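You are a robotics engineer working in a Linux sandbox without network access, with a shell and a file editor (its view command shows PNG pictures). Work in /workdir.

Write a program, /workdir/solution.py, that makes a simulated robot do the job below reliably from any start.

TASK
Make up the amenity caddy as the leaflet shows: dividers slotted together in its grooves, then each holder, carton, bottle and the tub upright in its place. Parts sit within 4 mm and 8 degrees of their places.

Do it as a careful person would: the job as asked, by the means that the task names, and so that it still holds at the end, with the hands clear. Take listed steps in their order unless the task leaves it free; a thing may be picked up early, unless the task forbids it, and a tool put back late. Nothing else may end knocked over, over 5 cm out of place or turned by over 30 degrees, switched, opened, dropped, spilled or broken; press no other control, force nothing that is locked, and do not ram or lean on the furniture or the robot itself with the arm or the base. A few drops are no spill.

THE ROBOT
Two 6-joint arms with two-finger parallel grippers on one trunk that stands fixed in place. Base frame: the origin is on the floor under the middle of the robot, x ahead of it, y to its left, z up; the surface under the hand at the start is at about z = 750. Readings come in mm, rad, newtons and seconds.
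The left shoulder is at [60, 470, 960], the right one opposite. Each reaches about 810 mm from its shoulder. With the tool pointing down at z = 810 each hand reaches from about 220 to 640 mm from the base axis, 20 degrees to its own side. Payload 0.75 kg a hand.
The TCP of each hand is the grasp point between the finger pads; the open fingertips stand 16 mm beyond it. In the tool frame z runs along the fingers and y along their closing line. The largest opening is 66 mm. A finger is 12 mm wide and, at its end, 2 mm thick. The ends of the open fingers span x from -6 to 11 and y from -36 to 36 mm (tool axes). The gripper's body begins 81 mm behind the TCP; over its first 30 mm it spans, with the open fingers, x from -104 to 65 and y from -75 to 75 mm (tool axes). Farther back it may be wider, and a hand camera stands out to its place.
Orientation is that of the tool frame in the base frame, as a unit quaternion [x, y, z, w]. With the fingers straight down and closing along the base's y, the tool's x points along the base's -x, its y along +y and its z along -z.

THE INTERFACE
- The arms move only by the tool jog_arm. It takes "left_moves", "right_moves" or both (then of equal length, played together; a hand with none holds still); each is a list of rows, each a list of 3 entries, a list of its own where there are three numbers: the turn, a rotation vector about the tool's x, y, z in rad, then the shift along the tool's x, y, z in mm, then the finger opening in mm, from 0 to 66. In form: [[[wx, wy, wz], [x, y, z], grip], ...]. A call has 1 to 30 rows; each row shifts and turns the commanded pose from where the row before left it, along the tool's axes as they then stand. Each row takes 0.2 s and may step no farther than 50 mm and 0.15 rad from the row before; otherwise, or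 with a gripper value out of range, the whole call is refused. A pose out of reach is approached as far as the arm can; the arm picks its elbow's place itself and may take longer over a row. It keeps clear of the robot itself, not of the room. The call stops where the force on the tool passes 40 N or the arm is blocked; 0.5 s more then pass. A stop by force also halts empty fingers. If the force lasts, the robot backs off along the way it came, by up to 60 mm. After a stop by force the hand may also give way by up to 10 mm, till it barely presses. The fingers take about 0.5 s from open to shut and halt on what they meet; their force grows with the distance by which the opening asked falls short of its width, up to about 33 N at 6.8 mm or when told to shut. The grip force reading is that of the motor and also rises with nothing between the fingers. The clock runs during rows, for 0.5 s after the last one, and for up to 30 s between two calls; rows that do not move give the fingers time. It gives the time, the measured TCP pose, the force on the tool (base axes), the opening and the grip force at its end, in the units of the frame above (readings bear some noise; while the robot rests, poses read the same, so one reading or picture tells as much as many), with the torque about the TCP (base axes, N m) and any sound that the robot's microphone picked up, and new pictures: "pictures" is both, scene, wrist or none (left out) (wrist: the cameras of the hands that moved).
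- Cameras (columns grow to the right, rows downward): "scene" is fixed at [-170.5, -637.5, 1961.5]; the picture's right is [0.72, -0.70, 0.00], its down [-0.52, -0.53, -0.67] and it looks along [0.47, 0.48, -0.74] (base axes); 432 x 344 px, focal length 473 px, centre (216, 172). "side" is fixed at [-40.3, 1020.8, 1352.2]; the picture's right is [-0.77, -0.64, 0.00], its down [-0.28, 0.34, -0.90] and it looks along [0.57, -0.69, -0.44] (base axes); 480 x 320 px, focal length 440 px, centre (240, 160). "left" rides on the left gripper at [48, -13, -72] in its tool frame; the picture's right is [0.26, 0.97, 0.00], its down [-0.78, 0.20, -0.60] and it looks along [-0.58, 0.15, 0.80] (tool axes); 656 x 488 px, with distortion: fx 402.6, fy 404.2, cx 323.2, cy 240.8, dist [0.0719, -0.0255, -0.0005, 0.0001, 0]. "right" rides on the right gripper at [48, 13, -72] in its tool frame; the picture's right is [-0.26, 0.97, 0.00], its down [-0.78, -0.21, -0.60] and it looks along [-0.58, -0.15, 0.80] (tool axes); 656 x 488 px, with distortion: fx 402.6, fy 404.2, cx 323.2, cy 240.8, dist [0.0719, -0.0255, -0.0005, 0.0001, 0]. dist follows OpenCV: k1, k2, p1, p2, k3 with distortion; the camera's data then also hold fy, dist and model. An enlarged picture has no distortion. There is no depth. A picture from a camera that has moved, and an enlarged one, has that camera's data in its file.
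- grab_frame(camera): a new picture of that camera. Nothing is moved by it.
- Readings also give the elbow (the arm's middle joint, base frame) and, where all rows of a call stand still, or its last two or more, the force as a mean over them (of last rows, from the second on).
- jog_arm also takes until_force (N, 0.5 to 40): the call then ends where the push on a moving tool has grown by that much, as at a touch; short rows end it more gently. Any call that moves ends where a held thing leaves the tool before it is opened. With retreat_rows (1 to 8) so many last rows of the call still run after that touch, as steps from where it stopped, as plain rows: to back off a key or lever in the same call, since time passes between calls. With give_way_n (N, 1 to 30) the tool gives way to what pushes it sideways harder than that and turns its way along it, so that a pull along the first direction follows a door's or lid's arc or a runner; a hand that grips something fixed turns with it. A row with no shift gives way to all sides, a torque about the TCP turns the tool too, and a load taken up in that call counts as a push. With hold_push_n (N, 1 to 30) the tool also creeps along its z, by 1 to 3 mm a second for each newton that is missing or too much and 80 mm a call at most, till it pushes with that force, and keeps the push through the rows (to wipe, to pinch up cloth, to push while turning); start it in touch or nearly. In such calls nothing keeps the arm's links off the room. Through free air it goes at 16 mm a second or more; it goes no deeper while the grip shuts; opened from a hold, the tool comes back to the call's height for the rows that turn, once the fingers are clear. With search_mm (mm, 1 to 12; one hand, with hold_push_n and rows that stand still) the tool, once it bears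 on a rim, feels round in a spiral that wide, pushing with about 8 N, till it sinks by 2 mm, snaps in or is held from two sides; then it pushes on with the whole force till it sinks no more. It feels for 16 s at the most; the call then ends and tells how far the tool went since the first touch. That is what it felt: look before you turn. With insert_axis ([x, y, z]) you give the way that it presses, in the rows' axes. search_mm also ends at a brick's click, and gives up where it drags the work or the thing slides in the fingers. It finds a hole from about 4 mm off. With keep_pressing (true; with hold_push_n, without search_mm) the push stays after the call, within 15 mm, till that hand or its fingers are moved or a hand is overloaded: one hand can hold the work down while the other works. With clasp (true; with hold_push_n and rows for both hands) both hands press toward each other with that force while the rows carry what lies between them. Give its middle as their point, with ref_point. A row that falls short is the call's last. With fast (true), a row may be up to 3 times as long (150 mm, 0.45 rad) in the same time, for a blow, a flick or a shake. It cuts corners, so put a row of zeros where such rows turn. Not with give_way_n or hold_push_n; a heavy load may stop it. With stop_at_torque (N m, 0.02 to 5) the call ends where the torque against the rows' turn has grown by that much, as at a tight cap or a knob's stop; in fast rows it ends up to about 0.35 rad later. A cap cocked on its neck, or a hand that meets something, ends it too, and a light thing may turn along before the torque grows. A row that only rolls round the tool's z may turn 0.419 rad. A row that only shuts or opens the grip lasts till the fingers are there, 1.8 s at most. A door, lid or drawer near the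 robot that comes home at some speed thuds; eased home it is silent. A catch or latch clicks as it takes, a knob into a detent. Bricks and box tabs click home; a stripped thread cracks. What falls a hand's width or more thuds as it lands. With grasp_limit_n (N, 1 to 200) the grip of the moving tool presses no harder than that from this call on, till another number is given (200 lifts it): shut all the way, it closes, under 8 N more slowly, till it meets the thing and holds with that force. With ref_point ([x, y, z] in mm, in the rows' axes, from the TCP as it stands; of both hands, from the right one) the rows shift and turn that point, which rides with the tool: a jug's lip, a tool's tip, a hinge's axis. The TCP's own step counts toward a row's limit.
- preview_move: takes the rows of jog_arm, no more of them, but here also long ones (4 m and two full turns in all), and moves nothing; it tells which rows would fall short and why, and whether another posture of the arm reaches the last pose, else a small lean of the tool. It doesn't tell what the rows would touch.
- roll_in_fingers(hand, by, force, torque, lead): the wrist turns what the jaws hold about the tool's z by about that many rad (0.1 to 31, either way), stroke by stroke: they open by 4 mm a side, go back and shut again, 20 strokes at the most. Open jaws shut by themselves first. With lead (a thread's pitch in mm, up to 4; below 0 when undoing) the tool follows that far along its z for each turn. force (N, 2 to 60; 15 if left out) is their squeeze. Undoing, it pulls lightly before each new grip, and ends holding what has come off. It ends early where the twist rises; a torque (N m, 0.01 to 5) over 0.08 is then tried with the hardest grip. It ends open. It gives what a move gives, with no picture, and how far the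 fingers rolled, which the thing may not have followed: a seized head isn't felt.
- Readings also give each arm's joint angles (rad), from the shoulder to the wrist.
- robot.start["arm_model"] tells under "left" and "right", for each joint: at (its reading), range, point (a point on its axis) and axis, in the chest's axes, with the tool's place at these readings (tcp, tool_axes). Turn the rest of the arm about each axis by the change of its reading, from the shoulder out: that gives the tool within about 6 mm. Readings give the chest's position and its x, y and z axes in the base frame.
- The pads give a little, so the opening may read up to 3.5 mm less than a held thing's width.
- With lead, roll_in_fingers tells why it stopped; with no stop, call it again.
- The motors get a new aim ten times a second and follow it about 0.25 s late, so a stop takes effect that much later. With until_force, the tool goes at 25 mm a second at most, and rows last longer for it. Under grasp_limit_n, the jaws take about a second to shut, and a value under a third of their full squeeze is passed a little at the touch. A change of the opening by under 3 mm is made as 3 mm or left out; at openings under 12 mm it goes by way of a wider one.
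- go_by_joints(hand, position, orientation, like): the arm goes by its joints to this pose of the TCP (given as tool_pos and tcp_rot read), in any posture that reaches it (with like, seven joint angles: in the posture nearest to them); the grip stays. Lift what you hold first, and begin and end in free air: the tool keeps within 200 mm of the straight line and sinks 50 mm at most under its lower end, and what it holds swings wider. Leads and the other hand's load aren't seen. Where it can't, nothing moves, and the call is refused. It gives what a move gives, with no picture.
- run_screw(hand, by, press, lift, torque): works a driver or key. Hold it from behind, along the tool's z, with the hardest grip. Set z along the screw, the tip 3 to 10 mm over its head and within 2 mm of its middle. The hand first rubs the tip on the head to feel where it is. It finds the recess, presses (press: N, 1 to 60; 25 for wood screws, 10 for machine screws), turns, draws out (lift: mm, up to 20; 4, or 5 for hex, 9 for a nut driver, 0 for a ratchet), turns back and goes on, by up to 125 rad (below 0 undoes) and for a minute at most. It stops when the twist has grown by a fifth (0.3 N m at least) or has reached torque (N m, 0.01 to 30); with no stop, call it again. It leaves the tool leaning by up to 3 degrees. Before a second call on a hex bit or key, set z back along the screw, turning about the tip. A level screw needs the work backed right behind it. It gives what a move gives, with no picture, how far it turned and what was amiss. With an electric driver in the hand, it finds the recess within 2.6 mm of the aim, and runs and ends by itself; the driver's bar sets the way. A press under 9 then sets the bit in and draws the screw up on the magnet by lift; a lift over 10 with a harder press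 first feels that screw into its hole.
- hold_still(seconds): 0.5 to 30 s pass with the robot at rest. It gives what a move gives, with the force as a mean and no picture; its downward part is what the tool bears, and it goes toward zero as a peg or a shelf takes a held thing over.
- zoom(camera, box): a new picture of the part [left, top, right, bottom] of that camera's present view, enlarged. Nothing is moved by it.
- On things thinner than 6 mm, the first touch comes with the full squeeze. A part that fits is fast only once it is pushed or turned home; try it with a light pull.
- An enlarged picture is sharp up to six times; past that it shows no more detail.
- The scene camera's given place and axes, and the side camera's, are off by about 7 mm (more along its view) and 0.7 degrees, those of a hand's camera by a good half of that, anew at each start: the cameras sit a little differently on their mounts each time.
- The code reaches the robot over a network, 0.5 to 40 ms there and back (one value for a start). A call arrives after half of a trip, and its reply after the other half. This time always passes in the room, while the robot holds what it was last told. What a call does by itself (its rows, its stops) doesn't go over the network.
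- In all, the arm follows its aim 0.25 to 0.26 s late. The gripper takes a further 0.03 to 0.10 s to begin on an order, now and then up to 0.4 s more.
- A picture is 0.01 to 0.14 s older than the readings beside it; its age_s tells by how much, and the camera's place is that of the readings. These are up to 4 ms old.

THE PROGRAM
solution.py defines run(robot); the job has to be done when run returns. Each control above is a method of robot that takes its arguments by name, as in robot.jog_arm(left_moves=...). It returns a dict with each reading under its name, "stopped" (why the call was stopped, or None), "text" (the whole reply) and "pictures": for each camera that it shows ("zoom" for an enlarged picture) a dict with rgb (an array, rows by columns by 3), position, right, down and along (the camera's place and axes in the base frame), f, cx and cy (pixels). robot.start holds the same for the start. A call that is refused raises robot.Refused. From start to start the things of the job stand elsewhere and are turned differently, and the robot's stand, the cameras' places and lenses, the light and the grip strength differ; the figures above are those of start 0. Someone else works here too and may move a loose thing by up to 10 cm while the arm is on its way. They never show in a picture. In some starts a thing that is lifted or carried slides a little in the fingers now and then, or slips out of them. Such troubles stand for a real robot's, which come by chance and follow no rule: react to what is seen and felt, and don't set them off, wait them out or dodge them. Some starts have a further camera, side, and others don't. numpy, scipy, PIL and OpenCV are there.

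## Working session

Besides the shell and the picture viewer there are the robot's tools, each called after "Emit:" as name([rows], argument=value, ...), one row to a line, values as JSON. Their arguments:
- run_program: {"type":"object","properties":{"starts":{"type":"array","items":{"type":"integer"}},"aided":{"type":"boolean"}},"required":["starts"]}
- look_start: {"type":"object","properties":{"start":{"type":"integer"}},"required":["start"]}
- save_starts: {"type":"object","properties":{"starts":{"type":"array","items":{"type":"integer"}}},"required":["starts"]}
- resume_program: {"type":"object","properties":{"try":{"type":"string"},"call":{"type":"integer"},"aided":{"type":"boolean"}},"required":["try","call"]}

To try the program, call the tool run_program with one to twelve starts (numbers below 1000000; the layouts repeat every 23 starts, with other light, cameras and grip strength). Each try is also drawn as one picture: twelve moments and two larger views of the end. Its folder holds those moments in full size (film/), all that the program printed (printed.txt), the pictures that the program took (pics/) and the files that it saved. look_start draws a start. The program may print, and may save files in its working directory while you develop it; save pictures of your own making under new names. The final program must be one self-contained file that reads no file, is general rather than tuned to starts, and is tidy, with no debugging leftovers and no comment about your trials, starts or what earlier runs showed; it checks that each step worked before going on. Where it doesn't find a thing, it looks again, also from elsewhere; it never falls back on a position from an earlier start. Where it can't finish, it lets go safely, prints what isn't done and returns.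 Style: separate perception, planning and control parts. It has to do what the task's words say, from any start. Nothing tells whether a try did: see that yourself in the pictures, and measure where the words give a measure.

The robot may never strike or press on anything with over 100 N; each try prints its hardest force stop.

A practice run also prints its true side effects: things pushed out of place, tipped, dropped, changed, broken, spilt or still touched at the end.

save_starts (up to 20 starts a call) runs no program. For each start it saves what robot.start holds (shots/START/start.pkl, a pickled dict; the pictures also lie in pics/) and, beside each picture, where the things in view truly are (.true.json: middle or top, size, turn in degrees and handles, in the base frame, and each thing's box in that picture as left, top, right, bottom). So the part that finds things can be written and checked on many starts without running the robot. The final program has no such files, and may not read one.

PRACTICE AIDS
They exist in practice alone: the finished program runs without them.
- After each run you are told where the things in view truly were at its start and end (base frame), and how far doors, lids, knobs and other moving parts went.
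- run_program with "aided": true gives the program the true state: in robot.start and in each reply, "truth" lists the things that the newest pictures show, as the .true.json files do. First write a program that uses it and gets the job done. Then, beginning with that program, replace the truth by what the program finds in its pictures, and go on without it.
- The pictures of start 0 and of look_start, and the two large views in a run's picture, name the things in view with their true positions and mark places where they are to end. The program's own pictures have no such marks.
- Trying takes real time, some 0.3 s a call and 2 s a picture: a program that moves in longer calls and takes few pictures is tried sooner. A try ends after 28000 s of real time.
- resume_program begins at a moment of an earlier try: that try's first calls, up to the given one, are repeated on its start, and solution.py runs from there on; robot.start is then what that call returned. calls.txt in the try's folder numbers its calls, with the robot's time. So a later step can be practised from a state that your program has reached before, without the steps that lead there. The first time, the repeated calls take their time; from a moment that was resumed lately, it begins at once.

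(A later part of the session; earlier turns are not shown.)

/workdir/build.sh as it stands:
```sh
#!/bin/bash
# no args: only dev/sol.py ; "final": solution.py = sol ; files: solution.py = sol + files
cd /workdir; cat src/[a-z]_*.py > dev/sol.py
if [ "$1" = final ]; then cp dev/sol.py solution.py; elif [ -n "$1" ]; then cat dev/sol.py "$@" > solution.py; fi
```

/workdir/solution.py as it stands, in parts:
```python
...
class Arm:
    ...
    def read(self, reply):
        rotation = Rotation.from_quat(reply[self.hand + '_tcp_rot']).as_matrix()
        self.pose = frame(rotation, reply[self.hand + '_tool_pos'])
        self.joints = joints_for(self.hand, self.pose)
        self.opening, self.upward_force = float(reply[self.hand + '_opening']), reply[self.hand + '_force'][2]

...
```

```bash
cd /workdir && ./build.sh final && python3 -c "import ast;ast.parse(open('solution.py').read())" && wc solution.py && grep -n "open(\|print(\|pickle\|truth\|imwrite" solution.py; cp solution.py tmp/final_a.py; head -30 runs/040_start210/calls.txt | cut -c1-200; ls runs/040_start210 | head
```

```text
  2255  13941 114435 solution.py
2254:        print(f'Not done: {trouble}. Parts not in their places:', ', '.join(missing) or 'none')
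1 3.2 s jog_arm
2 5.7 s jog_arm
3 5.7 s grab_frame
4 12.2 s jog_arm
5 12.2 s grab_frame
6 15.9 s jog_arm
7 15.9 s grab_frame
8 21.2 s jog_arm
9 21.2 s grab_frame
10 25.2 s jog_arm
11 25.3 s grab_frame
12 29.5 s jog_arm
13 32.2 s jog_arm
14 32.2 s grab_frame
15 37.9 s jog_arm
16 37.9 s grab_frame
17 41.6 s jog_arm
18 41.6 s grab_frame
19 45.7 s jog_arm
20 45.7 s grab_frame
21 47.2 s jog_arm
22 47.2 s grab_frame
23 48.5 s jog_arm
24 49.4 s jog_arm
25 50.3 s jog_arm
26 51.8 s jog_arm
27 52.7 s jog_arm
28 53.6 s jog_arm
29 54.7 s jog_arm
30 59.8 s jog_arm
calls.txt
film
film.png
log.pkl
log.txt
pics
printed.txt
solution.py
```

Emit:
run_program(starts=[221,222,223,224,225,226,227,228,229,230,231,232])

```text
start 221: the program ran to its end; ended at 784 s after 560 calls; force stops 0; side effects: none; picture: runs/041_start221/film.png
truly, at the start (base frame, mm): amenity caddy middle [554.0, 84.0, 772.0], turned -93.0 degrees; long divider middle [512.0, 390.0, 772.0], turned -90.0 degrees; short divider middle [452.0, 458.0, 772.0], turned -90.0 degrees; short divider middle [452.0, 322.0, 772.0], turned -90.0 degrees; bottle holder middle [584.0, 476.0, 779.0], turned -62.0 degrees; bottle holder middle [587.0, 307.0, 779.0], turned -52.0 degrees; orange shampoo bottle middle [600.0, -224.0, 802.0], turned -90.0 degrees; white conditioner bottle middle [600.0, -108.0, 802.0], turned -90.0 degrees; green shower gel bottle middle [600.0, -282.0, 802.0], turned -90.0 degrees; pink lotion bottle middle [600.0, -166.0, 802.0], turned -90.0 degrees; blue dental kit carton middle [462.0, -250.0, 789.0], turned -90.0 degrees; yellow shower cap carton middle [462.0, -140.0, 789.0], turned -90.0 degrees; purple soap carton middle [534.0, -154.0, 786.0], turned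 -127.0 degrees; teal cotton pad tub middle [530.0, -250.0, 792.0], turned -90.0 degrees; fittings tray middle [530.0, 390.0, 759.0], turned -90.0 degrees; toiletries tray middle [530.0, -195.0, 755.0], turned -90.0 degrees
truly, at the end (base frame, mm): amenity caddy middle [544.0, 78.0, 772.0], turned -91.0 degrees; long divider middle [534.0, 78.0, 777.0], turned -91.0 degrees; short divider middle [543.0, 20.0, 777.0], turned -1.0 degrees; short divider middle [545.0, 108.0, 777.0], turned -1.0 degrees; bottle holder middle [565.0, 62.0, 784.0], turned -92.0 degrees; bottle holder middle [566.0, 151.0, 784.0], turned -91.0 degrees; orange shampoo bottle middle [567.0, 170.0, 813.0], turned -32.0 degrees; white conditioner bottle middle [567.0, 133.0, 813.0], turned 13.0 degrees; green shower gel bottle middle [564.0, 82.0, 813.0], turned -45.0 degrees; pink lotion bottle middle [565.0, 42.0, 813.0], turned -33.0 degrees; blue dental kit carton middle [518.0, 154.0, 794.0], turned -91.0 degrees; yellow shower cap carton middle [516.0, 64.0, 794.0], turned -92.0 degrees; purple soap carton middle [513.0, -9.0, 791.0], turned 88.0 degrees; teal cotton pad tub middle [563.0, -11.0, 797.0], turned -65.0 degrees; fittings tray middle [531.0, 390.0, 759.0], turned -90.0 degrees; toiletries tray middle [530.0, -195.0, 755.0], turned -90.0 degrees

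start 222: the program ran to its end; ended at 748 s after 543 calls; force stops 0; side effects: none; picture: runs/041_start222/film.png
truly, at the start (base frame, mm): amenity caddy middle [569.0, 98.0, 772.0], turned -99.0 degrees; long divider middle [512.0, 390.0, 772.0], turned -90.0 degrees; short divider middle [452.0, 458.0, 772.0], turned -90.0 degrees; short divider middle [452.0, 322.0, 772.0], turned -90.0 degrees; bottle holder middle [592.0, 450.0, 779.0], turned -90.0 degrees; bottle holder middle [569.0, 321.0, 779.0], turned -103.0 degrees; orange shampoo bottle middle [600.0, -224.0, 802.0], turned -90.0 degrees; white conditioner bottle middle [600.0, -108.0, 802.0], turned -90.0 degrees; green shower gel bottle middle [600.0, -282.0, 802.0], turned -90.0 degrees; pink lotion bottle middle [600.0, -166.0, 802.0], turned -90.0 degrees; blue dental kit carton middle [462.0, -250.0, 789.0], turned -90.0 degrees; yellow shower cap carton middle [462.0, -140.0, 789.0], turned -90.0 degrees; purple soap carton middle [537.0, -115.0, 786.0], turned 158.0 degrees; teal cotton pad tub middle [522.0, -283.0, 792.0], turned 4.0 degrees; toiletries tray middle [530.0, -195.0, 755.0], turned -90.0 degrees; fittings tray middle [530.0, 390.0, 759.0], turned -90.0 degrees
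truly, at the end (base frame, mm): amenity caddy middle [556.0, 85.0, 772.0], turned -92.0 degrees; long divider middle [546.0, 85.0, 777.0], turned -92.0 degrees; short divider middle [554.0, 26.0, 777.0], turned -2.0 degrees; short divider middle [557.0, 114.0, 777.0], turned -2.0 degrees; bottle holder middle [577.0, 68.0, 784.0], turned -92.0 degrees; bottle holder middle [580.0, 156.0, 784.0], turned 88.0 degrees; orange shampoo bottle middle [581.0, 177.0, 813.0], turned -32.0 degrees; white conditioner bottle middle [580.0, 137.0, 813.0], turned -5.0 degrees; green shower gel bottle middle [578.0, 87.0, 813.0], turned -49.0 degrees; pink lotion bottle middle [576.0, 49.0, 813.0], turned -21.0 degrees; blue dental kit carton middle [530.0, 158.0, 794.0], turned -92.0 degrees; yellow shower cap carton middle [527.0, 71.0, 794.0], turned -92.0 degrees; purple soap carton middle [525.0, -2.0, 791.0], turned 88.0 degrees; teal cotton pad tub middle [574.0, -4.0, 797.0], turned 48.0 degrees; fittings tray middle [530.0, 390.0, 759.0], turned -90.0 degrees; toiletries tray middle [530.0, -195.0, 755.0], turned -90.0 degrees

start 223: the program ran to its end; ended at 702 s after 514 calls; force stops 0; side effects: none; picture: runs/041_start223/film.png
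truly, at the start (base frame, mm): amenity caddy middle [558.0, -14.0, 772.0], turned -95.0 degrees; long divider middle [513.0, 281.0, 772.0], turned -89.0 degrees; short divider middle [453.0, 348.0, 772.0], turned -89.0 degrees; short divider middle [454.0, 212.0, 772.0], turned -89.0 degrees; bottle holder middle [599.0, 358.0, 779.0], turned 4.0 degrees; bottle holder middle [594.0, 222.0, 779.0], turned -89.0 degrees; orange shampoo bottle middle [604.0, -342.0, 802.0], turned -92.0 degrees; white conditioner bottle middle [586.0, -228.0, 802.0], turned -68.0 degrees; green shower gel bottle middle [602.0, -400.0, 802.0], turned -92.0 degrees; pink lotion bottle middle [605.0, -284.0, 802.0], turned -92.0 degrees; blue dental kit carton middle [465.0, -364.0, 789.0], turned -92.0 degrees; yellow shower cap carton middle [468.0, -254.0, 789.0], turned -92.0 degrees; purple soap carton middle [537.0, -291.0, 786.0], turned 91.0 degrees; teal cotton pad tub middle [533.0, -366.0, 792.0], turned -92.0 degrees; fittings tray middle [531.0, 281.0, 759.0], turned -89.0 degrees; toiletries tray middle [535.0, -311.0, 755.0], turned -92.0 degrees
truly, at the end (base frame, mm): amenity caddy middle [553.0, -22.0, 772.0], turned -89.0 degrees; long divider middle [542.0, -23.0, 777.0], turned -89.0 degrees; short divider middle [552.0, 7.0, 777.0], turned 1.0 degrees; short divider middle [553.0, -81.0, 777.0], turned 1.0 degrees; bottle holder middle [574.0, -38.0, 784.0], turned -89.0 degrees; bottle holder middle [570.0, 50.0, 784.0], turned -90.0 degrees; orange shampoo bottle middle [571.0, 70.0, 813.0], turned -34.0 degrees; white conditioner bottle middle [571.0, 31.0, 813.0], turned -23.0 degrees; green shower gel bottle middle [573.0, -19.0, 813.0], turned -36.0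 degrees; pink lotion bottle middle [574.0, -58.0, 813.0], turned -45.0 degrees; blue dental kit carton middle [523.0, 49.0, 794.0], turned -89.0 degrees; yellow shower cap carton middle [524.0, -37.0, 794.0], turned -90.0 degrees; purple soap carton middle [524.0, -110.0, 791.0], turned 89.0 degrees; teal cotton pad tub middle [572.0, -111.0, 797.0], turned -34.0 degrees; fittings tray middle [530.0, 281.0, 759.0], turned -90.0 degrees; toiletries tray middle [535.0, -311.0, 755.0], turned -92.0 degrees

start 224: the program ran to its end; ended at 800 s after 572 calls; force stops 0; side effects: none; picture: runs/041_start224/film.png
truly, at the start (base frame, mm): amenity caddy middle [573.0, 98.0, 772.0], turned -97.0 degrees; long divider middle [512.0, 390.0, 772.0], turned -90.0 degrees; short divider middle [452.0, 458.0, 772.0], turned -90.0 degrees; short divider middle [452.0, 322.0, 772.0], turned -90.0 degrees; bottle holder middle [582.0, 477.0, 779.0], turned -32.0 degrees; bottle holder middle [573.0, 310.0, 779.0], turned 83.0 degrees; orange shampoo bottle middle [607.0, -219.0, 802.0], turned -90.0 degrees; white conditioner bottle middle [607.0, -103.0, 802.0], turned -90.0 degrees; green shower gel bottle middle [607.0, -277.0, 802.0], turned -90.0 degrees; pink lotion bottle middle [607.0, -161.0, 802.0], turned -90.0 degrees; blue dental kit carton middle [469.0, -246.0, 789.0], turned -90.0 degrees; yellow shower cap carton middle [469.0, -136.0, 789.0], turned -90.0 degrees; purple soap carton middle [537.0, -130.0, 786.0], turned -90.0 degrees; teal cotton pad tub middle [538.0, -228.0, 792.0], turned -151.0 degrees; toiletries tray middle [537.0, -190.0, 755.0], turned -90.0 degrees; fittings tray middle [530.0, 390.0, 759.0], turned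 -90.0 degrees
truly, at the end (base frame, mm): amenity caddy middle [561.0, 101.0, 772.0], turned -92.0 degrees; long divider middle [551.0, 101.0, 777.0], turned -92.0 degrees; short divider middle [559.0, 43.0, 777.0], turned -2.0 degrees; short divider middle [562.0, 131.0, 777.0], turned -2.0 degrees; bottle holder middle [580.0, 86.0, 784.0], turned -94.0 degrees; bottle holder middle [585.0, 174.0, 784.0], turned -92.0 degrees; orange shampoo bottle middle [586.0, 194.0, 813.0], turned -30.0 degrees; white conditioner bottle middle [584.0, 154.0, 813.0], turned -1.0 degrees; green shower gel bottle middle [582.0, 106.0, 813.0], turned -48.0 degrees; pink lotion bottle middle [579.0, 67.0, 813.0], turned -17.0 degrees; blue dental kit carton middle [535.0, 174.0, 794.0], turned -92.0 degrees; yellow shower cap carton middle [529.0, 86.0, 794.0], turned -92.0 degrees; purple soap carton middle [527.0, 14.0, 791.0], turned -92.0 degrees; teal cotton pad tub middle [579.0, 13.0, 797.0], turned -128.0 degrees; fittings tray middle [529.0, 390.0, 759.0], turned -90.0 degrees; toiletries tray middle [537.0, -190.0, 755.0], turned -90.0 degrees

start 225: the program ran to its end; ended at 762 s after 553 calls; force stops 0; side effects: none; picture: runs/041_start225/film.png
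truly, at the start (base frame, mm): amenity caddy middle [531.0, -69.0, 772.0], turned -85.0 degrees; long divider middle [462.0, 240.0, 772.0], turned -90.0 degrees; short divider middle [402.0, 308.0, 772.0], turned -90.0 degrees; short divider middle [402.0, 172.0, 772.0], turned -90.0 degrees; bottle holder middle [542.0, 300.0, 779.0], turned -90.0 degrees; bottle holder middle [542.0, 180.0, 779.0], turned -90.0 degrees; orange shampoo bottle middle [550.0, -374.0, 802.0], turned -90.0 degrees; white conditioner bottle middle [489.0, -335.0, 802.0], turned -127.0 degrees; green shower gel bottle middle [550.0, -432.0, 802.0], turned -90.0 degrees; pink lotion bottle middle [550.0, -316.0, 802.0], turned -90.0 degrees; blue dental kit carton middle [412.0, -400.0, 789.0], turned -90.0 degrees; yellow shower cap carton middle [412.0, -290.0, 789.0], turned -90.0 degrees; purple soap carton middle [494.0, -262.0, 786.0], turned 111.0 degrees; teal cotton pad tub middle [480.0, -400.0, 792.0], turned -90.0 degrees; toiletries tray middle [480.0, -345.0, 755.0], turned -90.0 degrees; folded teal t-shirt middle [505.0, -648.0, 781.0], turned -89.0 degrees
truly, at the end (base frame, mm): amenity caddy middle [522.0, -58.0, 772.0], turned -88.0 degrees; long divider middle [513.0, -59.0, 777.0], turned -88.0 degrees; short divider middle [522.0, -29.0, 777.0], turned 2.0 degrees; short divider middle [524.0, -117.0, 777.0], turned 2.0 degrees; bottle holder middle [544.0, -74.0, 784.0], turned -88.0 degrees; bottle holder middle [541.0, 17.0, 784.0], turned -88.0 degrees; orange shampoo bottle middle [541.0, 38.0, 813.0], turned -12.0 degrees; white conditioner bottle middle [542.0, -2.0, 813.0], turned -49.0 degrees; green shower gel bottle middle [544.0, -54.0, 813.0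], turned -29.0 degrees; pink lotion bottle middle [545.0, -93.0, 813.0], turned -46.0 degrees; blue dental kit carton middle [493.0, 14.0, 794.0], turned -88.0 degrees; yellow shower cap carton middle [495.0, -74.0, 794.0], turned -88.0 degrees; purple soap carton middle [495.0, -148.0, 791.0], turned 91.0 degrees; teal cotton pad tub middle [547.0, -146.0, 797.0], turned -59.0 degrees; toiletries tray middle [480.0, -345.0, 755.0], turned -90.0 degrees; fittings tray middle [479.0, 240.0, 759.0], turned -90.0 degrees

start 226: the program ran to its end; ended at 733 s after 538 calls; force stops 0; side effects: none; picture: runs/041_start226/film.png
truly, at the start (base frame, mm): amenity caddy middle [558.0, 147.0, 772.0], turned -97.0 degrees; long divider middle [512.0, 440.0, 772.0], turned -90.0 degrees; short divider middle [452.0, 508.0, 772.0], turned -90.0 degrees; short divider middle [452.0, 372.0, 772.0], turned -90.0 degrees; bottle holder middle [579.0, 487.0, 779.0], turned 132.0 degrees; bottle holder middle [564.0, 347.0, 779.0], turned -93.0 degrees; orange shampoo bottle middle [600.0, -174.0, 802.0], turned -90.0 degrees; white conditioner bottle middle [600.0, -58.0, 802.0], turned -90.0 degrees; green shower gel bottle middle [600.0, -232.0, 802.0], turned -90.0 degrees; pink lotion bottle middle [539.0, -138.0, 802.0], turned 8.0 degrees; blue dental kit carton middle [462.0, -200.0, 789.0], turned -90.0 degrees; yellow shower cap carton middle [462.0, -90.0, 789.0], turned -90.0 degrees; purple soap carton middle [527.0, -55.0, 786.0], turned 50.0 degrees; teal cotton pad tub middle [530.0, -200.0, 792.0], turned -90.0 degrees; fittings tray middle [530.0, 440.0, 759.0], turned -90.0 degrees; toiletries tray middle [530.0, -145.0,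 755.0], turned -90.0 degrees
truly, at the end (base frame, mm): amenity caddy middle [550.0, 150.0, 772.0], turned -90.0 degrees; long divider middle [540.0, 150.0, 777.0], turned -90.0 degrees; short divider middle [550.0, 179.0, 777.0], turned 0.0 degrees; short divider middle [549.0, 91.0, 777.0], turned 0.0 degrees; bottle holder middle [570.0, 136.0, 784.0], turned 90.0 degrees; bottle holder middle [569.0, 222.0, 784.0], turned 90.0 degrees; orange shampoo bottle middle [569.0, 242.0, 813.0], turned -15.0 degrees; white conditioner bottle middle [568.0, 202.0, 813.0], turned 0.0 degrees; green shower gel bottle middle [571.0, 156.0, 813.0], turned -59.0 degrees; pink lotion bottle middle [571.0, 118.0, 813.0], turned 36.0 degrees; blue dental kit carton middle [521.0, 225.0, 794.0], turned -90.0 degrees; yellow shower cap carton middle [521.0, 137.0, 794.0], turned -90.0 degrees; purple soap carton middle [520.0, 62.0, 791.0], turned 89.0 degrees; teal cotton pad tub middle [571.0, 62.0, 797.0], turned -60.0 degrees; fittings tray middle [529.0, 440.0, 759.0], turned -90.0 degrees; folded teal t-shirt middle [555.0, -448.0, 781.0], turned -89.0 degrees

start 227: the program ran to its end; ended at 795 s after 581 calls; force stops 0; side effects: none; picture: runs/041_start227/film.png
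truly, at the start (base frame, mm): amenity caddy middle [493.0, 91.0, 772.0], turned -94.0 degrees; long divider middle [468.0, 397.0, 772.0], turned -91.0 degrees; short divider middle [410.0, 466.0, 772.0], turned -91.0 degrees; short divider middle [407.0, 330.0, 772.0], turned -91.0 degrees; bottle holder middle [556.0, 472.0, 779.0], turned -122.0 degrees; bottle holder middle [532.0, 353.0, 779.0], turned -137.0 degrees; orange shampoo bottle middle [550.0, -224.0, 802.0], turned -90.0 degrees; white conditioner bottle middle [550.0, -108.0, 802.0], turned -90.0 degrees; green shower gel bottle middle [550.0, -282.0, 802.0], turned -90.0 degrees; pink lotion bottle middle [550.0, -166.0, 802.0], turned -90.0 degrees; blue dental kit carton middle [412.0, -250.0, 789.0], turned -90.0 degrees; yellow shower cap carton middle [412.0, -140.0, 789.0], turned -90.0 degrees; purple soap carton middle [488.0, -170.0, 786.0], turned 76.0 degrees; teal cotton pad tub middle [480.0, -250.0, 792.0], turned -90.0 degrees; toiletries tray middle [480.0, -195.0, 755.0], turned -90.0 degrees; folded teal t-shirt middle [505.0, -498.0, 781.0], turned -89.0 degrees
truly, at the end (base frame, mm): amenity caddy middle [481.0, 90.0, 772.0], turned -91.0 degrees; long divider middle [471.0, 90.0, 777.0], turned -91.0 degrees; short divider middle [482.0, 120.0, 777.0], turned -1.0 degrees; short divider middle [480.0, 31.0, 777.0], turned -1.0 degrees; bottle holder middle [501.0, 74.0, 784.0], turned 90.0 degrees; bottle holder middle [503.0, 163.0, 784.0], turned 89.0 degrees; orange shampoo bottle middle [504.0, 183.0, 813.0], turned -44.0 degrees; white conditioner bottle middle [503.0, 144.0, 813.0], turned 14.0 degrees; green shower gel bottle middle [502.0, 94.0, 813.0],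 turned -58.0 degrees; pink lotion bottle middle [501.0, 55.0, 813.0], turned -48.0 degrees; blue dental kit carton middle [453.0, 164.0, 794.0], turned -90.0 degrees; yellow shower cap carton middle [451.0, 74.0, 794.0], turned -90.0 degrees; purple soap carton middle [452.0, 3.0, 791.0], turned 89.0 degrees; teal cotton pad tub middle [499.0, 0.0, 797.0], turned -47.0 degrees; fittings tray middle [488.0, 396.0, 759.0], turned -92.0 degrees; toiletries tray middle [480.0, -195.0, 755.0], turned -90.0 degrees

start 228: the program ran to its end; ended at 745 s after 538 calls; force stops 0; side effects: none; picture: runs/041_start228/film.png
truly, at the start (base frame, mm): amenity caddy middle [500.0, 44.0, 772.0], turned -100.0 degrees; long divider middle [462.0, 340.0, 772.0], turned -90.0 degrees; short divider middle [402.0, 408.0, 772.0], turned -90.0 degrees; short divider middle [402.0, 272.0, 772.0], turned -90.0 degrees; bottle holder middle [525.0, 390.0, 779.0], turned 64.0 degrees; bottle holder middle [542.0, 280.0, 779.0], turned -90.0 degrees; orange shampoo bottle middle [558.0, -289.0, 802.0], turned -88.0 degrees; white conditioner bottle middle [555.0, -173.0, 802.0], turned -88.0 degrees; green shower gel bottle middle [560.0, -347.0, 802.0], turned -88.0 degrees; pink lotion bottle middle [557.0, -231.0, 802.0], turned -88.0 degrees; blue dental kit carton middle [421.0, -319.0, 789.0], turned -88.0 degrees; yellow shower cap carton middle [418.0, -209.0, 789.0], turned -88.0 degrees; purple soap carton middle [486.0, -202.0, 786.0], turned -88.0 degrees; teal cotton pad tub middle [494.0, -283.0, 792.0], turned 63.0 degrees; fittings tray middle [480.0, 340.0, 759.0], turned -90.0 degrees; folded teal t-shirt middle [505.0, -548.0, 781.0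], turned -89.0 degrees
truly, at the end (base frame, mm): amenity caddy middle [487.0, 31.0, 772.0], turned -92.0 degrees; long divider middle [477.0, 31.0, 777.0], turned -92.0 degrees; short divider middle [488.0, 61.0, 777.0], turned -2.0 degrees; bottle holder middle [508.0, 15.0, 784.0], turned -92.0 degrees; bottle holder middle [510.0, 105.0, 784.0], turned -91.0 degrees; orange shampoo bottle middle [511.0, 125.0, 813.0], turned -30.0 degrees; white conditioner bottle middle [510.0, 85.0, 813.0], turned -1.0 degrees; green shower gel bottle middle [509.0, 35.0, 813.0], turned -45.0 degrees; pink lotion bottle middle [508.0, -4.0, 813.0], turned -57.0 degrees; blue dental kit carton middle [460.0, 106.0, 794.0], turned -92.0 degrees; yellow shower cap carton middle [458.0, 17.0, 794.0], turned -92.0 degrees; purple soap carton middle [453.0, -56.0, 791.0], turned -93.0 degrees; teal cotton pad tub middle [506.0, -56.0, 797.0], turned 91.0 degrees; fittings tray middle [480.0, 340.0, 759.0], turned -90.0 degrees; toiletries tray middle [487.0, -262.0, 755.0], turned -88.0 degrees; folded teal t-shirt middle [505.0, -548.0, 781.0], turned -89.0 degrees

start 229: the program ran to its end; ended at 816 s after 589 calls; force stops 0; side effects: none; picture: runs/041_start229/film.png
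truly, at the start (base frame, mm): amenity caddy middle [533.0, 35.0, 772.0], turned -96.0 degrees; long divider middle [462.0, 340.0, 772.0], turned -90.0 degrees; short divider middle [402.0, 408.0, 772.0], turned -90.0 degrees; short divider middle [402.0, 272.0, 772.0], turned -90.0 degrees; bottle holder middle [523.0, 411.0, 779.0], turned -179.0 degrees; bottle holder middle [542.0, 280.0, 779.0], turned -90.0 degrees; orange shampoo bottle middle [550.0, -274.0, 802.0], turned -90.0 degrees; white conditioner bottle middle [550.0, -158.0, 802.0], turned -90.0 degrees; green shower gel bottle middle [550.0, -332.0, 802.0], turned -90.0 degrees; pink lotion bottle middle [550.0, -216.0, 802.0], turned -90.0 degrees; blue dental kit carton middle [412.0, -300.0, 789.0], turned -90.0 degrees; yellow shower cap carton middle [412.0, -190.0, 789.0], turned -90.0 degrees; purple soap carton middle [480.0, -185.0, 786.0], turned -90.0 degrees; teal cotton pad tub middle [480.0, -300.0, 792.0], turned -90.0 degrees; toiletries tray middle [480.0, -245.0, 755.0], turned -90.0 degrees; fittings tray middle [480.0, 340.0, 759.0], turned -90.0 degrees
truly, at the end (base frame, mm): amenity caddy middle [517.0, 29.0, 772.0], turned -90.0 degrees; long divider middle [507.0, 29.0, 777.0], turned -91.0 degrees; short divider middle [517.0, 59.0, 777.0], turned 0.0 degrees; short divider middle [516.0, -29.0, 777.0], turned 0.0 degrees; bottle holder middle [538.0, 15.0, 784.0], turned 89.0 degrees; bottle holder middle [539.0, 102.0, 784.0], turned -90.0 degrees; orange shampoo bottle middle [539.0, 121.0, 813.0], turned -7.0 degrees; white conditioner bottle middle [537.0, 82.0, 813.0], turned 11.0 degrees; green shower gel bottle middle [538.0, 35.0, 813.0], turned -49.0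 degrees; pink lotion bottle middle [538.0, -4.0, 813.0], turned -47.0 degrees; blue dental kit carton middle [489.0, 103.0, 794.0], turned -90.0 degrees; yellow shower cap carton middle [487.0, 13.0, 794.0], turned -90.0 degrees; purple soap carton middle [485.0, -59.0, 791.0], turned -90.0 degrees; teal cotton pad tub middle [536.0, -60.0, 797.0], turned -43.0 degrees; fittings tray middle [479.0, 340.0, 759.0], turned -90.0 degrees; toiletries tray middle [480.0, -245.0, 755.0], turned -90.0 degrees

start 230: the program ran to its end; ended at 703 s after 517 calls; force stops 0; side effects: none; picture: runs/041_start230/film.png
truly, at the start (base frame, mm): amenity caddy middle [527.0, -12.0, 772.0], turned -96.0 degrees; long divider middle [462.0, 290.0, 772.0], turned -90.0 degrees; short divider middle [402.0, 358.0, 772.0], turned -90.0 degrees; short divider middle [402.0, 222.0, 772.0], turned -90.0 degrees; bottle holder middle [542.0, 350.0, 779.0], turned -90.0 degrees; bottle holder middle [526.0, 237.0, 779.0], turned 66.0 degrees; orange shampoo bottle middle [558.0, -323.0, 802.0], turned -89.0 degrees; white conditioner bottle middle [555.0, -208.0, 802.0], turned -89.0 degrees; green shower gel bottle middle [559.0, -381.0, 802.0], turned -89.0 degrees; pink lotion bottle middle [556.0, -266.0, 802.0], turned -89.0 degrees; blue dental kit carton middle [420.0, -353.0, 789.0], turned -89.0 degrees; yellow shower cap carton middle [417.0, -243.0, 789.0], turned -89.0 degrees; purple soap carton middle [485.0, -236.0, 786.0], turned -89.0 degrees; teal cotton pad tub middle [493.0, -323.0, 792.0], turned 68.0 degrees; toiletries tray middle [487.0, -296.0, 755.0], turned -89.0 degrees; folded teal t-shirt middle [505.0, -598.0, 781.0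], turned -89.0 degrees
truly, at the end (base frame, mm): amenity caddy middle [515.0, -21.0, 772.0], turned -89.0 degrees; long divider middle [505.0, -22.0, 777.0], turned -89.0 degrees; short divider middle [515.0, -80.0, 777.0], turned 1.0 degrees; short divider middle [515.0, 8.0, 777.0], turned 1.0 degrees; bottle holder middle [536.0, -36.0, 784.0], turned -89.0 degrees; bottle holder middle [535.0, 53.0, 784.0], turned -89.0 degrees; orange shampoo bottle middle [535.0, 73.0, 813.0], turned -27.0 degrees; white conditioner bottle middle [535.0, 33.0, 813.0], turned -28.0 degrees; green shower gel bottle middle [536.0, -16.0, 813.0], turned -44.0 degrees; pink lotion bottle middle [536.0, -56.0, 813.0], turned -46.0 degrees; blue dental kit carton middle [486.0, 50.0, 794.0], turned -89.0 degrees; yellow shower cap carton middle [486.0, -37.0, 794.0], turned -90.0 degrees; purple soap carton middle [486.0, -110.0, 791.0], turned -91.0 degrees; teal cotton pad tub middle [536.0, -109.0, 797.0], turned 112.0 degrees; toiletries tray middle [487.0, -296.0, 755.0], turned -89.0 degrees; fittings tray middle [481.0, 290.0, 759.0], turned -90.0 degrees

start 231: the program ran to its end; ended at 770 s after 560 calls; force stops 0; side effects: none; picture: runs/041_start231/film.png
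truly, at the start (base frame, mm): amenity caddy middle [524.0, 47.0, 772.0], turned -98.0 degrees; long divider middle [462.0, 340.0, 772.0], turned -90.0 degrees; short divider middle [402.0, 408.0, 772.0], turned -90.0 degrees; short divider middle [402.0, 272.0, 772.0], turned -90.0 degrees; bottle holder middle [542.0, 400.0, 779.0], turned -90.0 degrees; bottle holder middle [563.0, 256.0, 779.0], turned -87.0 degrees; orange shampoo bottle middle [487.0, -240.0, 802.0], turned -53.0 degrees; white conditioner bottle middle [550.0, -158.0, 802.0], turned -90.0 degrees; green shower gel bottle middle [547.0, -302.0, 802.0], turned -66.0 degrees; pink lotion bottle middle [550.0, -216.0, 802.0], turned -90.0 degrees; blue dental kit carton middle [412.0, -300.0, 789.0], turned -90.0 degrees; yellow shower cap carton middle [412.0, -190.0, 789.0], turned -90.0 degrees; purple soap carton middle [472.0, -167.0, 786.0], turned -66.0 degrees; teal cotton pad tub middle [480.0, -300.0, 792.0], turned -90.0 degrees; toiletries tray middle [480.0, -245.0, 755.0], turned -90.0 degrees; fittings tray middle [480.0, 340.0, 759.0], turned -90.0 degrees
truly, at the end (base frame, mm): amenity caddy middle [516.0, 50.0, 772.0], turned -90.0 degrees; long divider middle [506.0, 50.0, 777.0], turned -90.0 degrees; short divider middle [515.0, 79.0, 777.0], turned 0.0 degrees; short divider middle [516.0, -9.0, 777.0], turned 0.0 degrees; bottle holder middle [537.0, 35.0, 784.0], turned -90.0 degrees; bottle holder middle [536.0, 124.0, 784.0], turned 91.0 degrees; orange shampoo bottle middle [536.0, 144.0, 813.0], turned 23.0 degrees; white conditioner bottle middle [537.0, 105.0, 813.0], turned -15.0 degrees; green shower gel bottle middle [537.0, 54.0, 813.0], turned -26.0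 degrees; pink lotion bottle middle [538.0, 16.0, 813.0], turned -57.0 degrees; blue dental kit carton middle [486.0, 124.0, 794.0], turned -90.0 degrees; yellow shower cap carton middle [487.0, 33.0, 794.0], turned -90.0 degrees; purple soap carton middle [486.0, -40.0, 791.0], turned -91.0 degrees; teal cotton pad tub middle [537.0, -38.0, 797.0], turned -72.0 degrees; fittings tray middle [479.0, 340.0, 759.0], turned -90.0 degrees; toiletries tray middle [480.0, -245.0, 755.0], turned -90.0 degrees

start 232: the program ran to its end; ended at 708 s after 520 calls; force stops 0; side effects: none; picture: runs/041_start232/film.png
truly, at the start (base frame, mm): amenity caddy middle [522.0, 29.0, 772.0], turned -87.0 degrees; long divider middle [467.0, 344.0, 772.0], turned -92.0 degrees; short divider middle [409.0, 414.0, 772.0], turned -92.0 degrees; short divider middle [405.0, 278.0, 772.0], turned -92.0 degrees; bottle holder middle [528.0, 427.0, 779.0], turned -118.0 degrees; bottle holder middle [545.0, 282.0, 779.0], turned -92.0 degrees; orange shampoo bottle middle [556.0, -274.0, 802.0], turned -2.0 degrees; white conditioner bottle middle [558.0, -178.0, 802.0], turned -91.0 degrees; green shower gel bottle middle [554.0, -352.0, 802.0], turned -91.0 degrees; pink lotion bottle middle [498.0, -176.0, 802.0], turned -117.0 degrees; blue dental kit carton middle [416.0, -316.0, 789.0], turned -91.0 degrees; yellow shower cap carton middle [419.0, -206.0, 789.0], turned -91.0 degrees; purple soap carton middle [497.0, -247.0, 786.0], turned 72.0 degrees; teal cotton pad tub middle [484.0, -318.0, 792.0], turned -91.0 degrees; toiletries tray middle [486.0, -263.0, 755.0], turned -91.0 degrees; yellow long-sleeved t-shirt middle [765.0, -106.0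, 774.0], its own corners (two of the hem, then the upper outer ends) [[827.0, -66.0, 759.0], [831.0, -107.0, 756.0], [801.0, -185.0, 758.0], [688.0, -98.0, 756.0]], the middle of its top edge [789.0, -189.0, 756.0], 18% lying open
truly, at the end (base frame, mm): amenity caddy middle [512.0, 22.0, 772.0], turned -90.0 degrees; long divider middle [502.0, 22.0, 777.0], turned -90.0 degrees; short divider middle [512.0, 51.0, 777.0], turned 0.0 degrees; short divider middle [512.0, -37.0, 777.0], turned 0.0 degrees; bottle holder middle [533.0, 6.0, 784.0], turned 90.0 degrees; bottle holder middle [532.0, 94.0, 784.0], turned -90.0 degrees; orange shampoo bottle middle [531.0, 114.0, 813.0], turned 102.0 degrees; white conditioner bottle middle [532.0, 74.0, 813.0], turned -108.0 degrees; green shower gel bottle middle [533.0, 27.0, 813.0], turned -62.0 degrees; pink lotion bottle middle [534.0, -12.0, 813.0], turned -88.0 degrees; blue dental kit carton middle [484.0, 96.0, 794.0], turned -90.0 degrees; yellow shower cap carton middle [484.0, 7.0, 794.0], turned -91.0 degrees; purple soap carton middle [482.0, -66.0, 791.0], turned -91.0 degrees; teal cotton pad tub middle [533.0, -68.0, 797.0], turned -62.0 degrees; fittings tray middle [486.0, 344.0, 759.0], turned -91.0 degrees; toiletries tray middle [486.0, -263.0, 755.0], turned -91.0 degrees
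```

```bash
cd /workdir && cat dev/measure.py; head -2 tmp/end040.txt; cat > tmp/end041.txt <<'E'
221;544 78 772 -91;534 78 777 -91;543 20 777 -1;545 108 777 -1;565 62 784 -92;566 151 784 -91;567 170 813 -32;567 133 813 13;564 82 813 -45;565 42 813 -33;518 154 794 -91;516 64 794 -92;513 -9 791 88;563 -11 797 -65
222;556 85 772 -92;546 85 777 -92;554 26 777 -2;557 114 777 -2;577 68 784 -92;580 156 784 88;581 177 813 -32;580 137 813 -5;578 87 813 -49;576 49 813 -21;530 158 794 -92;527 71 794 -92;525 -2 791 88;574 -4 797 48
223;553 -22 772 -89;542 -23 777 -89;552 7 777 1;553 -81 777 1;574 -38 784 -89;570 50 784 -90;571 70 813 -34;571 31 813 -23;573 -19 813 -36;574 -58 813 -45;523 49 794 -89;524 -37 794 -90;524 -110 791 89;572 -111 797 -34
224;561 101 772 -92;551 101 777 -92;559 43 777 -2;562 131 777 -2;580 86 784 -94;585 174 784 -92;586 194 813 -30;584 154 813 -1;582 106 813 -48;579 67 813 -17;535 174 794 -92;529 86 794 -92;527 14 791 -92;579 13 797 -128
225;522 -58 772 -88;513 -59 777 -88;522 -29 777 2;524 -117 777 2;544 -74 784 -88;541 17 784 -88;541 38 813 -12;542 -2 813 -49;544 -54 813 -29;545 -93 813 -46;493 14 794 -88;495 -74 794 -88;495 -148 791 91;547 -146 797 -59
226;550 150 772 -90;540 150 777 -90;550 179 777 0;549 91 777 0;570 136 784 90;569 222 784 90;569 242 813 -15;568 202 813 0;571 156 813 -59;571 118 813 36;521 225 794 -90;521 137 794 -90;520 62 791 89;571 62 797 -60
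227;481 90 772 -91;471 90 777 -91;482 120 777 -1;480 31 777 -1;501 74 784 90;503 163 784 89;504 183 813 -44;503 144 813 14;502 94 813 -58;501 55 813 -48;453 164 794 -90;451 74 794 -90;452 3 791 89;499 0 797 -47
228;487 31 772 -92;477 31 777 -92;488 61 777 -2;488 61 777 -2;508 15 784 -92;510 105 784 -91;511 125 813 -30;510 85 813 -1;509 35 813 -45;508 -4 813 -57;460 106 794 -92;458 17 794 -92;453 -56 791 -93;506 -56 797 91
229;517 29 772 -90;507 29 777 -91;517 59 777 0;516 -29 777 0;538 15 784 89;539 102 784 -90;539 121 813 -7;537 82 813 11;538 35 813 -49;538 -4 813 -47;489 103 794 -90;487 13 794 -90;485 -59 791 -90;536 -60 797 -43
230;515 -21 772 -89;505 -22 777 -89;515 -80 777 1;515 8 777 1;536 -36 784 -89;535 53 784 -89;535 73 813 -27;535 33 813 -28;536 -16 813 -44;536 -56 813 -46;486 50 794 -89;486 -37 794 -90;486 -110 791 -91;536 -109 797 112
231;516 50 772 -90;506 50 777 -90;515 79 777 0;516 -9 777 0;537 35 784 -90;536 124 784 91;536 144 813 23;537 105 813 -15;537 54 813 -26;538 16 813 -57;486 124 794 -90;487 33 794 -90;486 -40 791 -91;537 -38 797 -72
232;512 22 772 -90;502 22 777 -90;512 51 777 0;512 -37 777 0;533 6 784 90;532 94 784 -90;531 114 813 102;532 74 813 -108;533 27 813 -62;534 -12 813 -88;484 96 794 -90;484 7 794 -91;482 -66 791 -91;533 -68 797 -62
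E
python3 dev/measure.py tmp/end041.txt; for s in $(seq 221 232); do echo $s "printed: [$(cat runs/041_start$s/printed.txt | head -3)]" hold_still: $(grep -c hold_still runs/041_start$s/calls.txt) $(grep hold_still runs/041_start$s/calls.txt | tr '\n' ';'); done; ls runs/041_start228 runs/041_start228/film
```

```text
import sys,numpy as np
sys.path.insert(0,'dev'); import sol
from sol import *
def nominal(n):
    p,seat=PLACES[n]
    return seat if p=='caddy' else nominal(p)@seat
names=list(PLACES)
def kind(n):
    return {'long divider':'L','tub':'t','dental kit':'b','shower cap':'y','soap':'s','shampoo':'o','conditioner':'w','shower gel':'g','lotion':'p'}.get(n) or ('S' if 'short' in n else 'H')
ZS=dict(L=777,S=777,H=784,o=813,w=813,g=813,p=813,b=794,y=794,s=791,t=797)
for line in open(sys.argv[1]):
    st,*rest=line.split(';'); v=[np.array(r.split(),float) for r in rest]
    c=upright((v[0][0],v[0][1],0),v[0][3]*DEG); out=[]
    for k,q in zip('LSSHHowgpbyst',v[1:]):
        loc=carry(inverse(c),q[:3])
        d=min(np.linalg.norm(np.r_[(loc-nominal(n)[:3,3])[:2],q[2]-ZS[k]]) for n in names if kind(n)==k)
        a=0 if k in 'owgpt' else abs((q[3]-v[0][3]+45)%90-45)
        out.append((d,a,k))
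    print(st,'worst %.1f mm (%s), %.0f deg'%(max(out)[0],max(out)[2],max(o[1] for o in out)),' '.join('%s%.1f'%(k,d) for d,a,k in out))
209;515 23 772 -90;504 24 777 -90;515 54 777 0;514 -35 777 0;535 10 784 88;536 97 784 -90;537 117 813 106;537 78 813 -105;536 31 813 -60;535 -8 813 -87;486 96 794 -90;486 10 794 -90;485 -64 791 -91;535 -65 797 -62
210;510 -3 772 92;520 -3 777 92;510 -34 777 -178;508 55 777 -178;491 8 784 92;493 -79 784 -89;494 -98 813 -28;493 -60 813 -133;491 -12 813 -48;491 27 813 -27;542 -75 794 -89;540 12 794 -88;537 86 791 93;489 85 797 -14
221 worst 3.0 mm (b), 1 deg L0.5 S0.5 S0.7 H1.5 H0.6 o1.4 w2.1 g0.7 p2.1 b3.0 y2.0 s0.8 t0.5
222 worst 2.8 mm (g), 0 deg L0.6 S0.5 S0.5 H2.2 H2.3 o1.6 w2.4 g2.8 p1.6 b2.1 y1.4 s1.8 t0.8
223 worst 3.0 mm (t), 2 deg L1.7 S0.7 S1.1 H1.9 H2.9 o1.7 w2.1 g2.4 p2.4 b2.4 y0.5 s1.1 t3.0
224 worst 2.3 mm (y), 2 deg L0.6 S0.5 S0.5 H0.8 H1.2 o1.6 w1.0 g0.9 p1.3 b2.1 y2.3 s1.2 t1.2
225 worst 3.4 mm (b), 1 deg L0.8 S1.1 S0.5 H2.5 H1.5 o2.9 w2.0 g2.6 p2.3 b3.4 y2.3 s0.8 t1.8
226 worst 3.2 mm (w), 1 deg L0.5 S0.5 S1.1 H0.6 H2.2 o1.8 w3.2 g1.2 p2.1 b1.5 y1.7 s0.4 t0.8
227 worst 2.4 mm (s), 1 deg L0.5 S0.7 S0.5 H1.1 H0.6 o1.1 w0.8 g0.9 p0.7 b0.5 y2.0 s2.4 t1.6
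228 worst 2.6 mm (t), 1 deg L0.6 S0.5 S0.5 H1.5 H1.0 o1.6 w1.0 g1.6 p2.0 b0.3 y1.4 s1.2 t2.6
229 worst 2.3 mm (s), 1 deg L0.5 S0.5 S1.1 H0.9 H1.9 o2.2 w1.3 g1.2 p1.2 b1.8 y1.5 s2.3 t1.5
230 worst 3.0 mm (b), 2 deg L1.0 S1.1 S0.7 H1.0 H1.0 o1.4 w0.9 g0.9 p1.4 b3.0 y1.1 s0.8 t0.8
231 worst 2.6 mm (y), 1 deg L0.5 S1.1 S0.5 H0.9 H0.4 o0.8 w1.1 g1.3 p1.8 b0.4 y2.6 s1.8 t0.8
232 worst 2.3 mm (w), 1 deg L0.5 S0.5 S0.5 H1.7 H1.8 o1.8 w2.3 g0.8 p1.8 b1.8 y1.8 s0.4 t1.9
221 printed: [] hold_still: 0
222 printed: [] hold_still: 0
223 printed: [] hold_still: 0
224 printed: [] hold_still: 0
225 printed: [] hold_still: 0
226 printed: [] hold_still: 0
227 printed: [] hold_still: 0
228 printed: [] hold_still: 0
229 printed: [] hold_still: 0
230 printed: [] hold_still: 0
231 printed: [] hold_still: 0
232 printed: [] hold_still: 0
runs/041_start228:
calls.txt
film
film.png
pics
printed.txt
solution.py

runs/041_start228/film:
00_0s.png
01_31s.png
02_72s.png
03_96s.png
04_137s.png
05_173s.png
06_249s.png
07_311s.png
08_432s.png
09_538s.png
10_700s.png
11_745s.png
```

View /workdir/runs/041_start228/film.png

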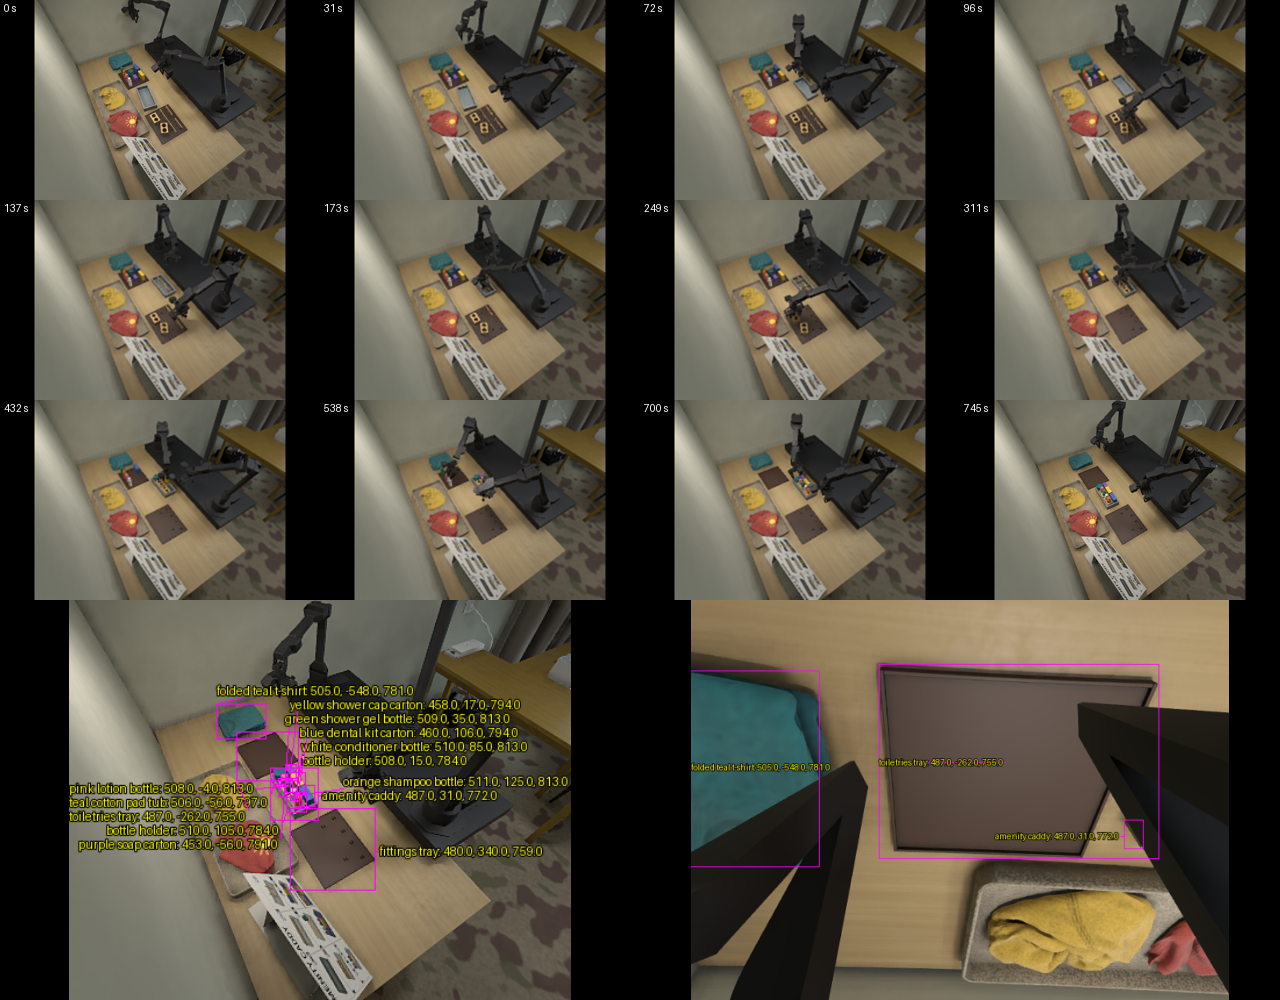

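```bash
cd /workdir && ls runs/041_start228/pics | grep -v json | wc -l; ls runs/041_start228/pics | grep -v json | tail -24 | tr '\n' ' '; echo; ls runs/041_start228/pics | grep -v json | sed -n 40,75p | tr '\n' ' '; grep grab_frame runs/041_start228/calls.txt | awk '$2>200 && $2<260' | tr '\n' ';'
```

```text
198
507_left.png 508_right.png 510_right.png 512_right.png 523_left.png 524_right.png 526_left.png 527_right.png 531_left.png 532_right.png 539_left.png 540_right.png 543_left.png 544_right.png 548_left.png 551_right.png 554_left.png 557_right.png 559_right.png 567_right.png 569_right.png 576_right.png 579_left.png 587_left.png 
137_left.png 140_right.png 141_left.png 145_right.png 146_left.png 151_right.png 152_left.png 155_right.png 156_left.png 159_left.png 161_left.png 170_right.png 171_left.png 173_right.png 174_left.png 178_right.png 179_left.png 182_right.png 183_left.png 187_right.png 188_left.png 192_right.png 193_left.png 196_right.png 197_left.png 200_right.png 201_left.png 204_left.png 206_left.png 216_right.png 217_left.png 219_right.png 220_left.png 224_right.png 225_left.png 233_right.png 144 202.1 s grab_frame;145 202.3 s grab_frame;147 204.3 s grab_frame;148 204.4 s grab_frame;151 210.5 s grab_frame;152 210.6 s grab_frame;155 212.9 s grab_frame;156 213.0 s grab_frame;160 216.6 s grab_frame;161 216.7 s grab_frame;164 222.8 s grab_frame;165 222.8 s grab_frame;168 225.3 s grab_frame;169 225.4 s grab_frame;172 229.0 s grab_frame;173 229.1 s grab_frame;175 234.1 s grab_frame;177 235.7 s grab_frame;186 252.2 s grab_frame;187 252.3 s grab_frame;189 254.2 s grab_frame;190 254.3 s grab_frame;
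```

```bash
cd /workdir && python3 - <<'E'
from PIL import Image, ImageDraw
names=['200_right','204_left','548_left','551_right','554_left','557_right']
W,H=656,488
im=Image.new('RGB',(3*W,2*H))
for i,n in enumerate(names):
    p=Image.open(f'runs/041_start228/pics/{n}.png').convert('RGB'); ImageDraw.Draw(p).text((5,5),n,fill='red'); im.paste(p,(i%3*W,i//3*H))
im.save('tmp/chk228.png')
E
```

```text
(no output)
```

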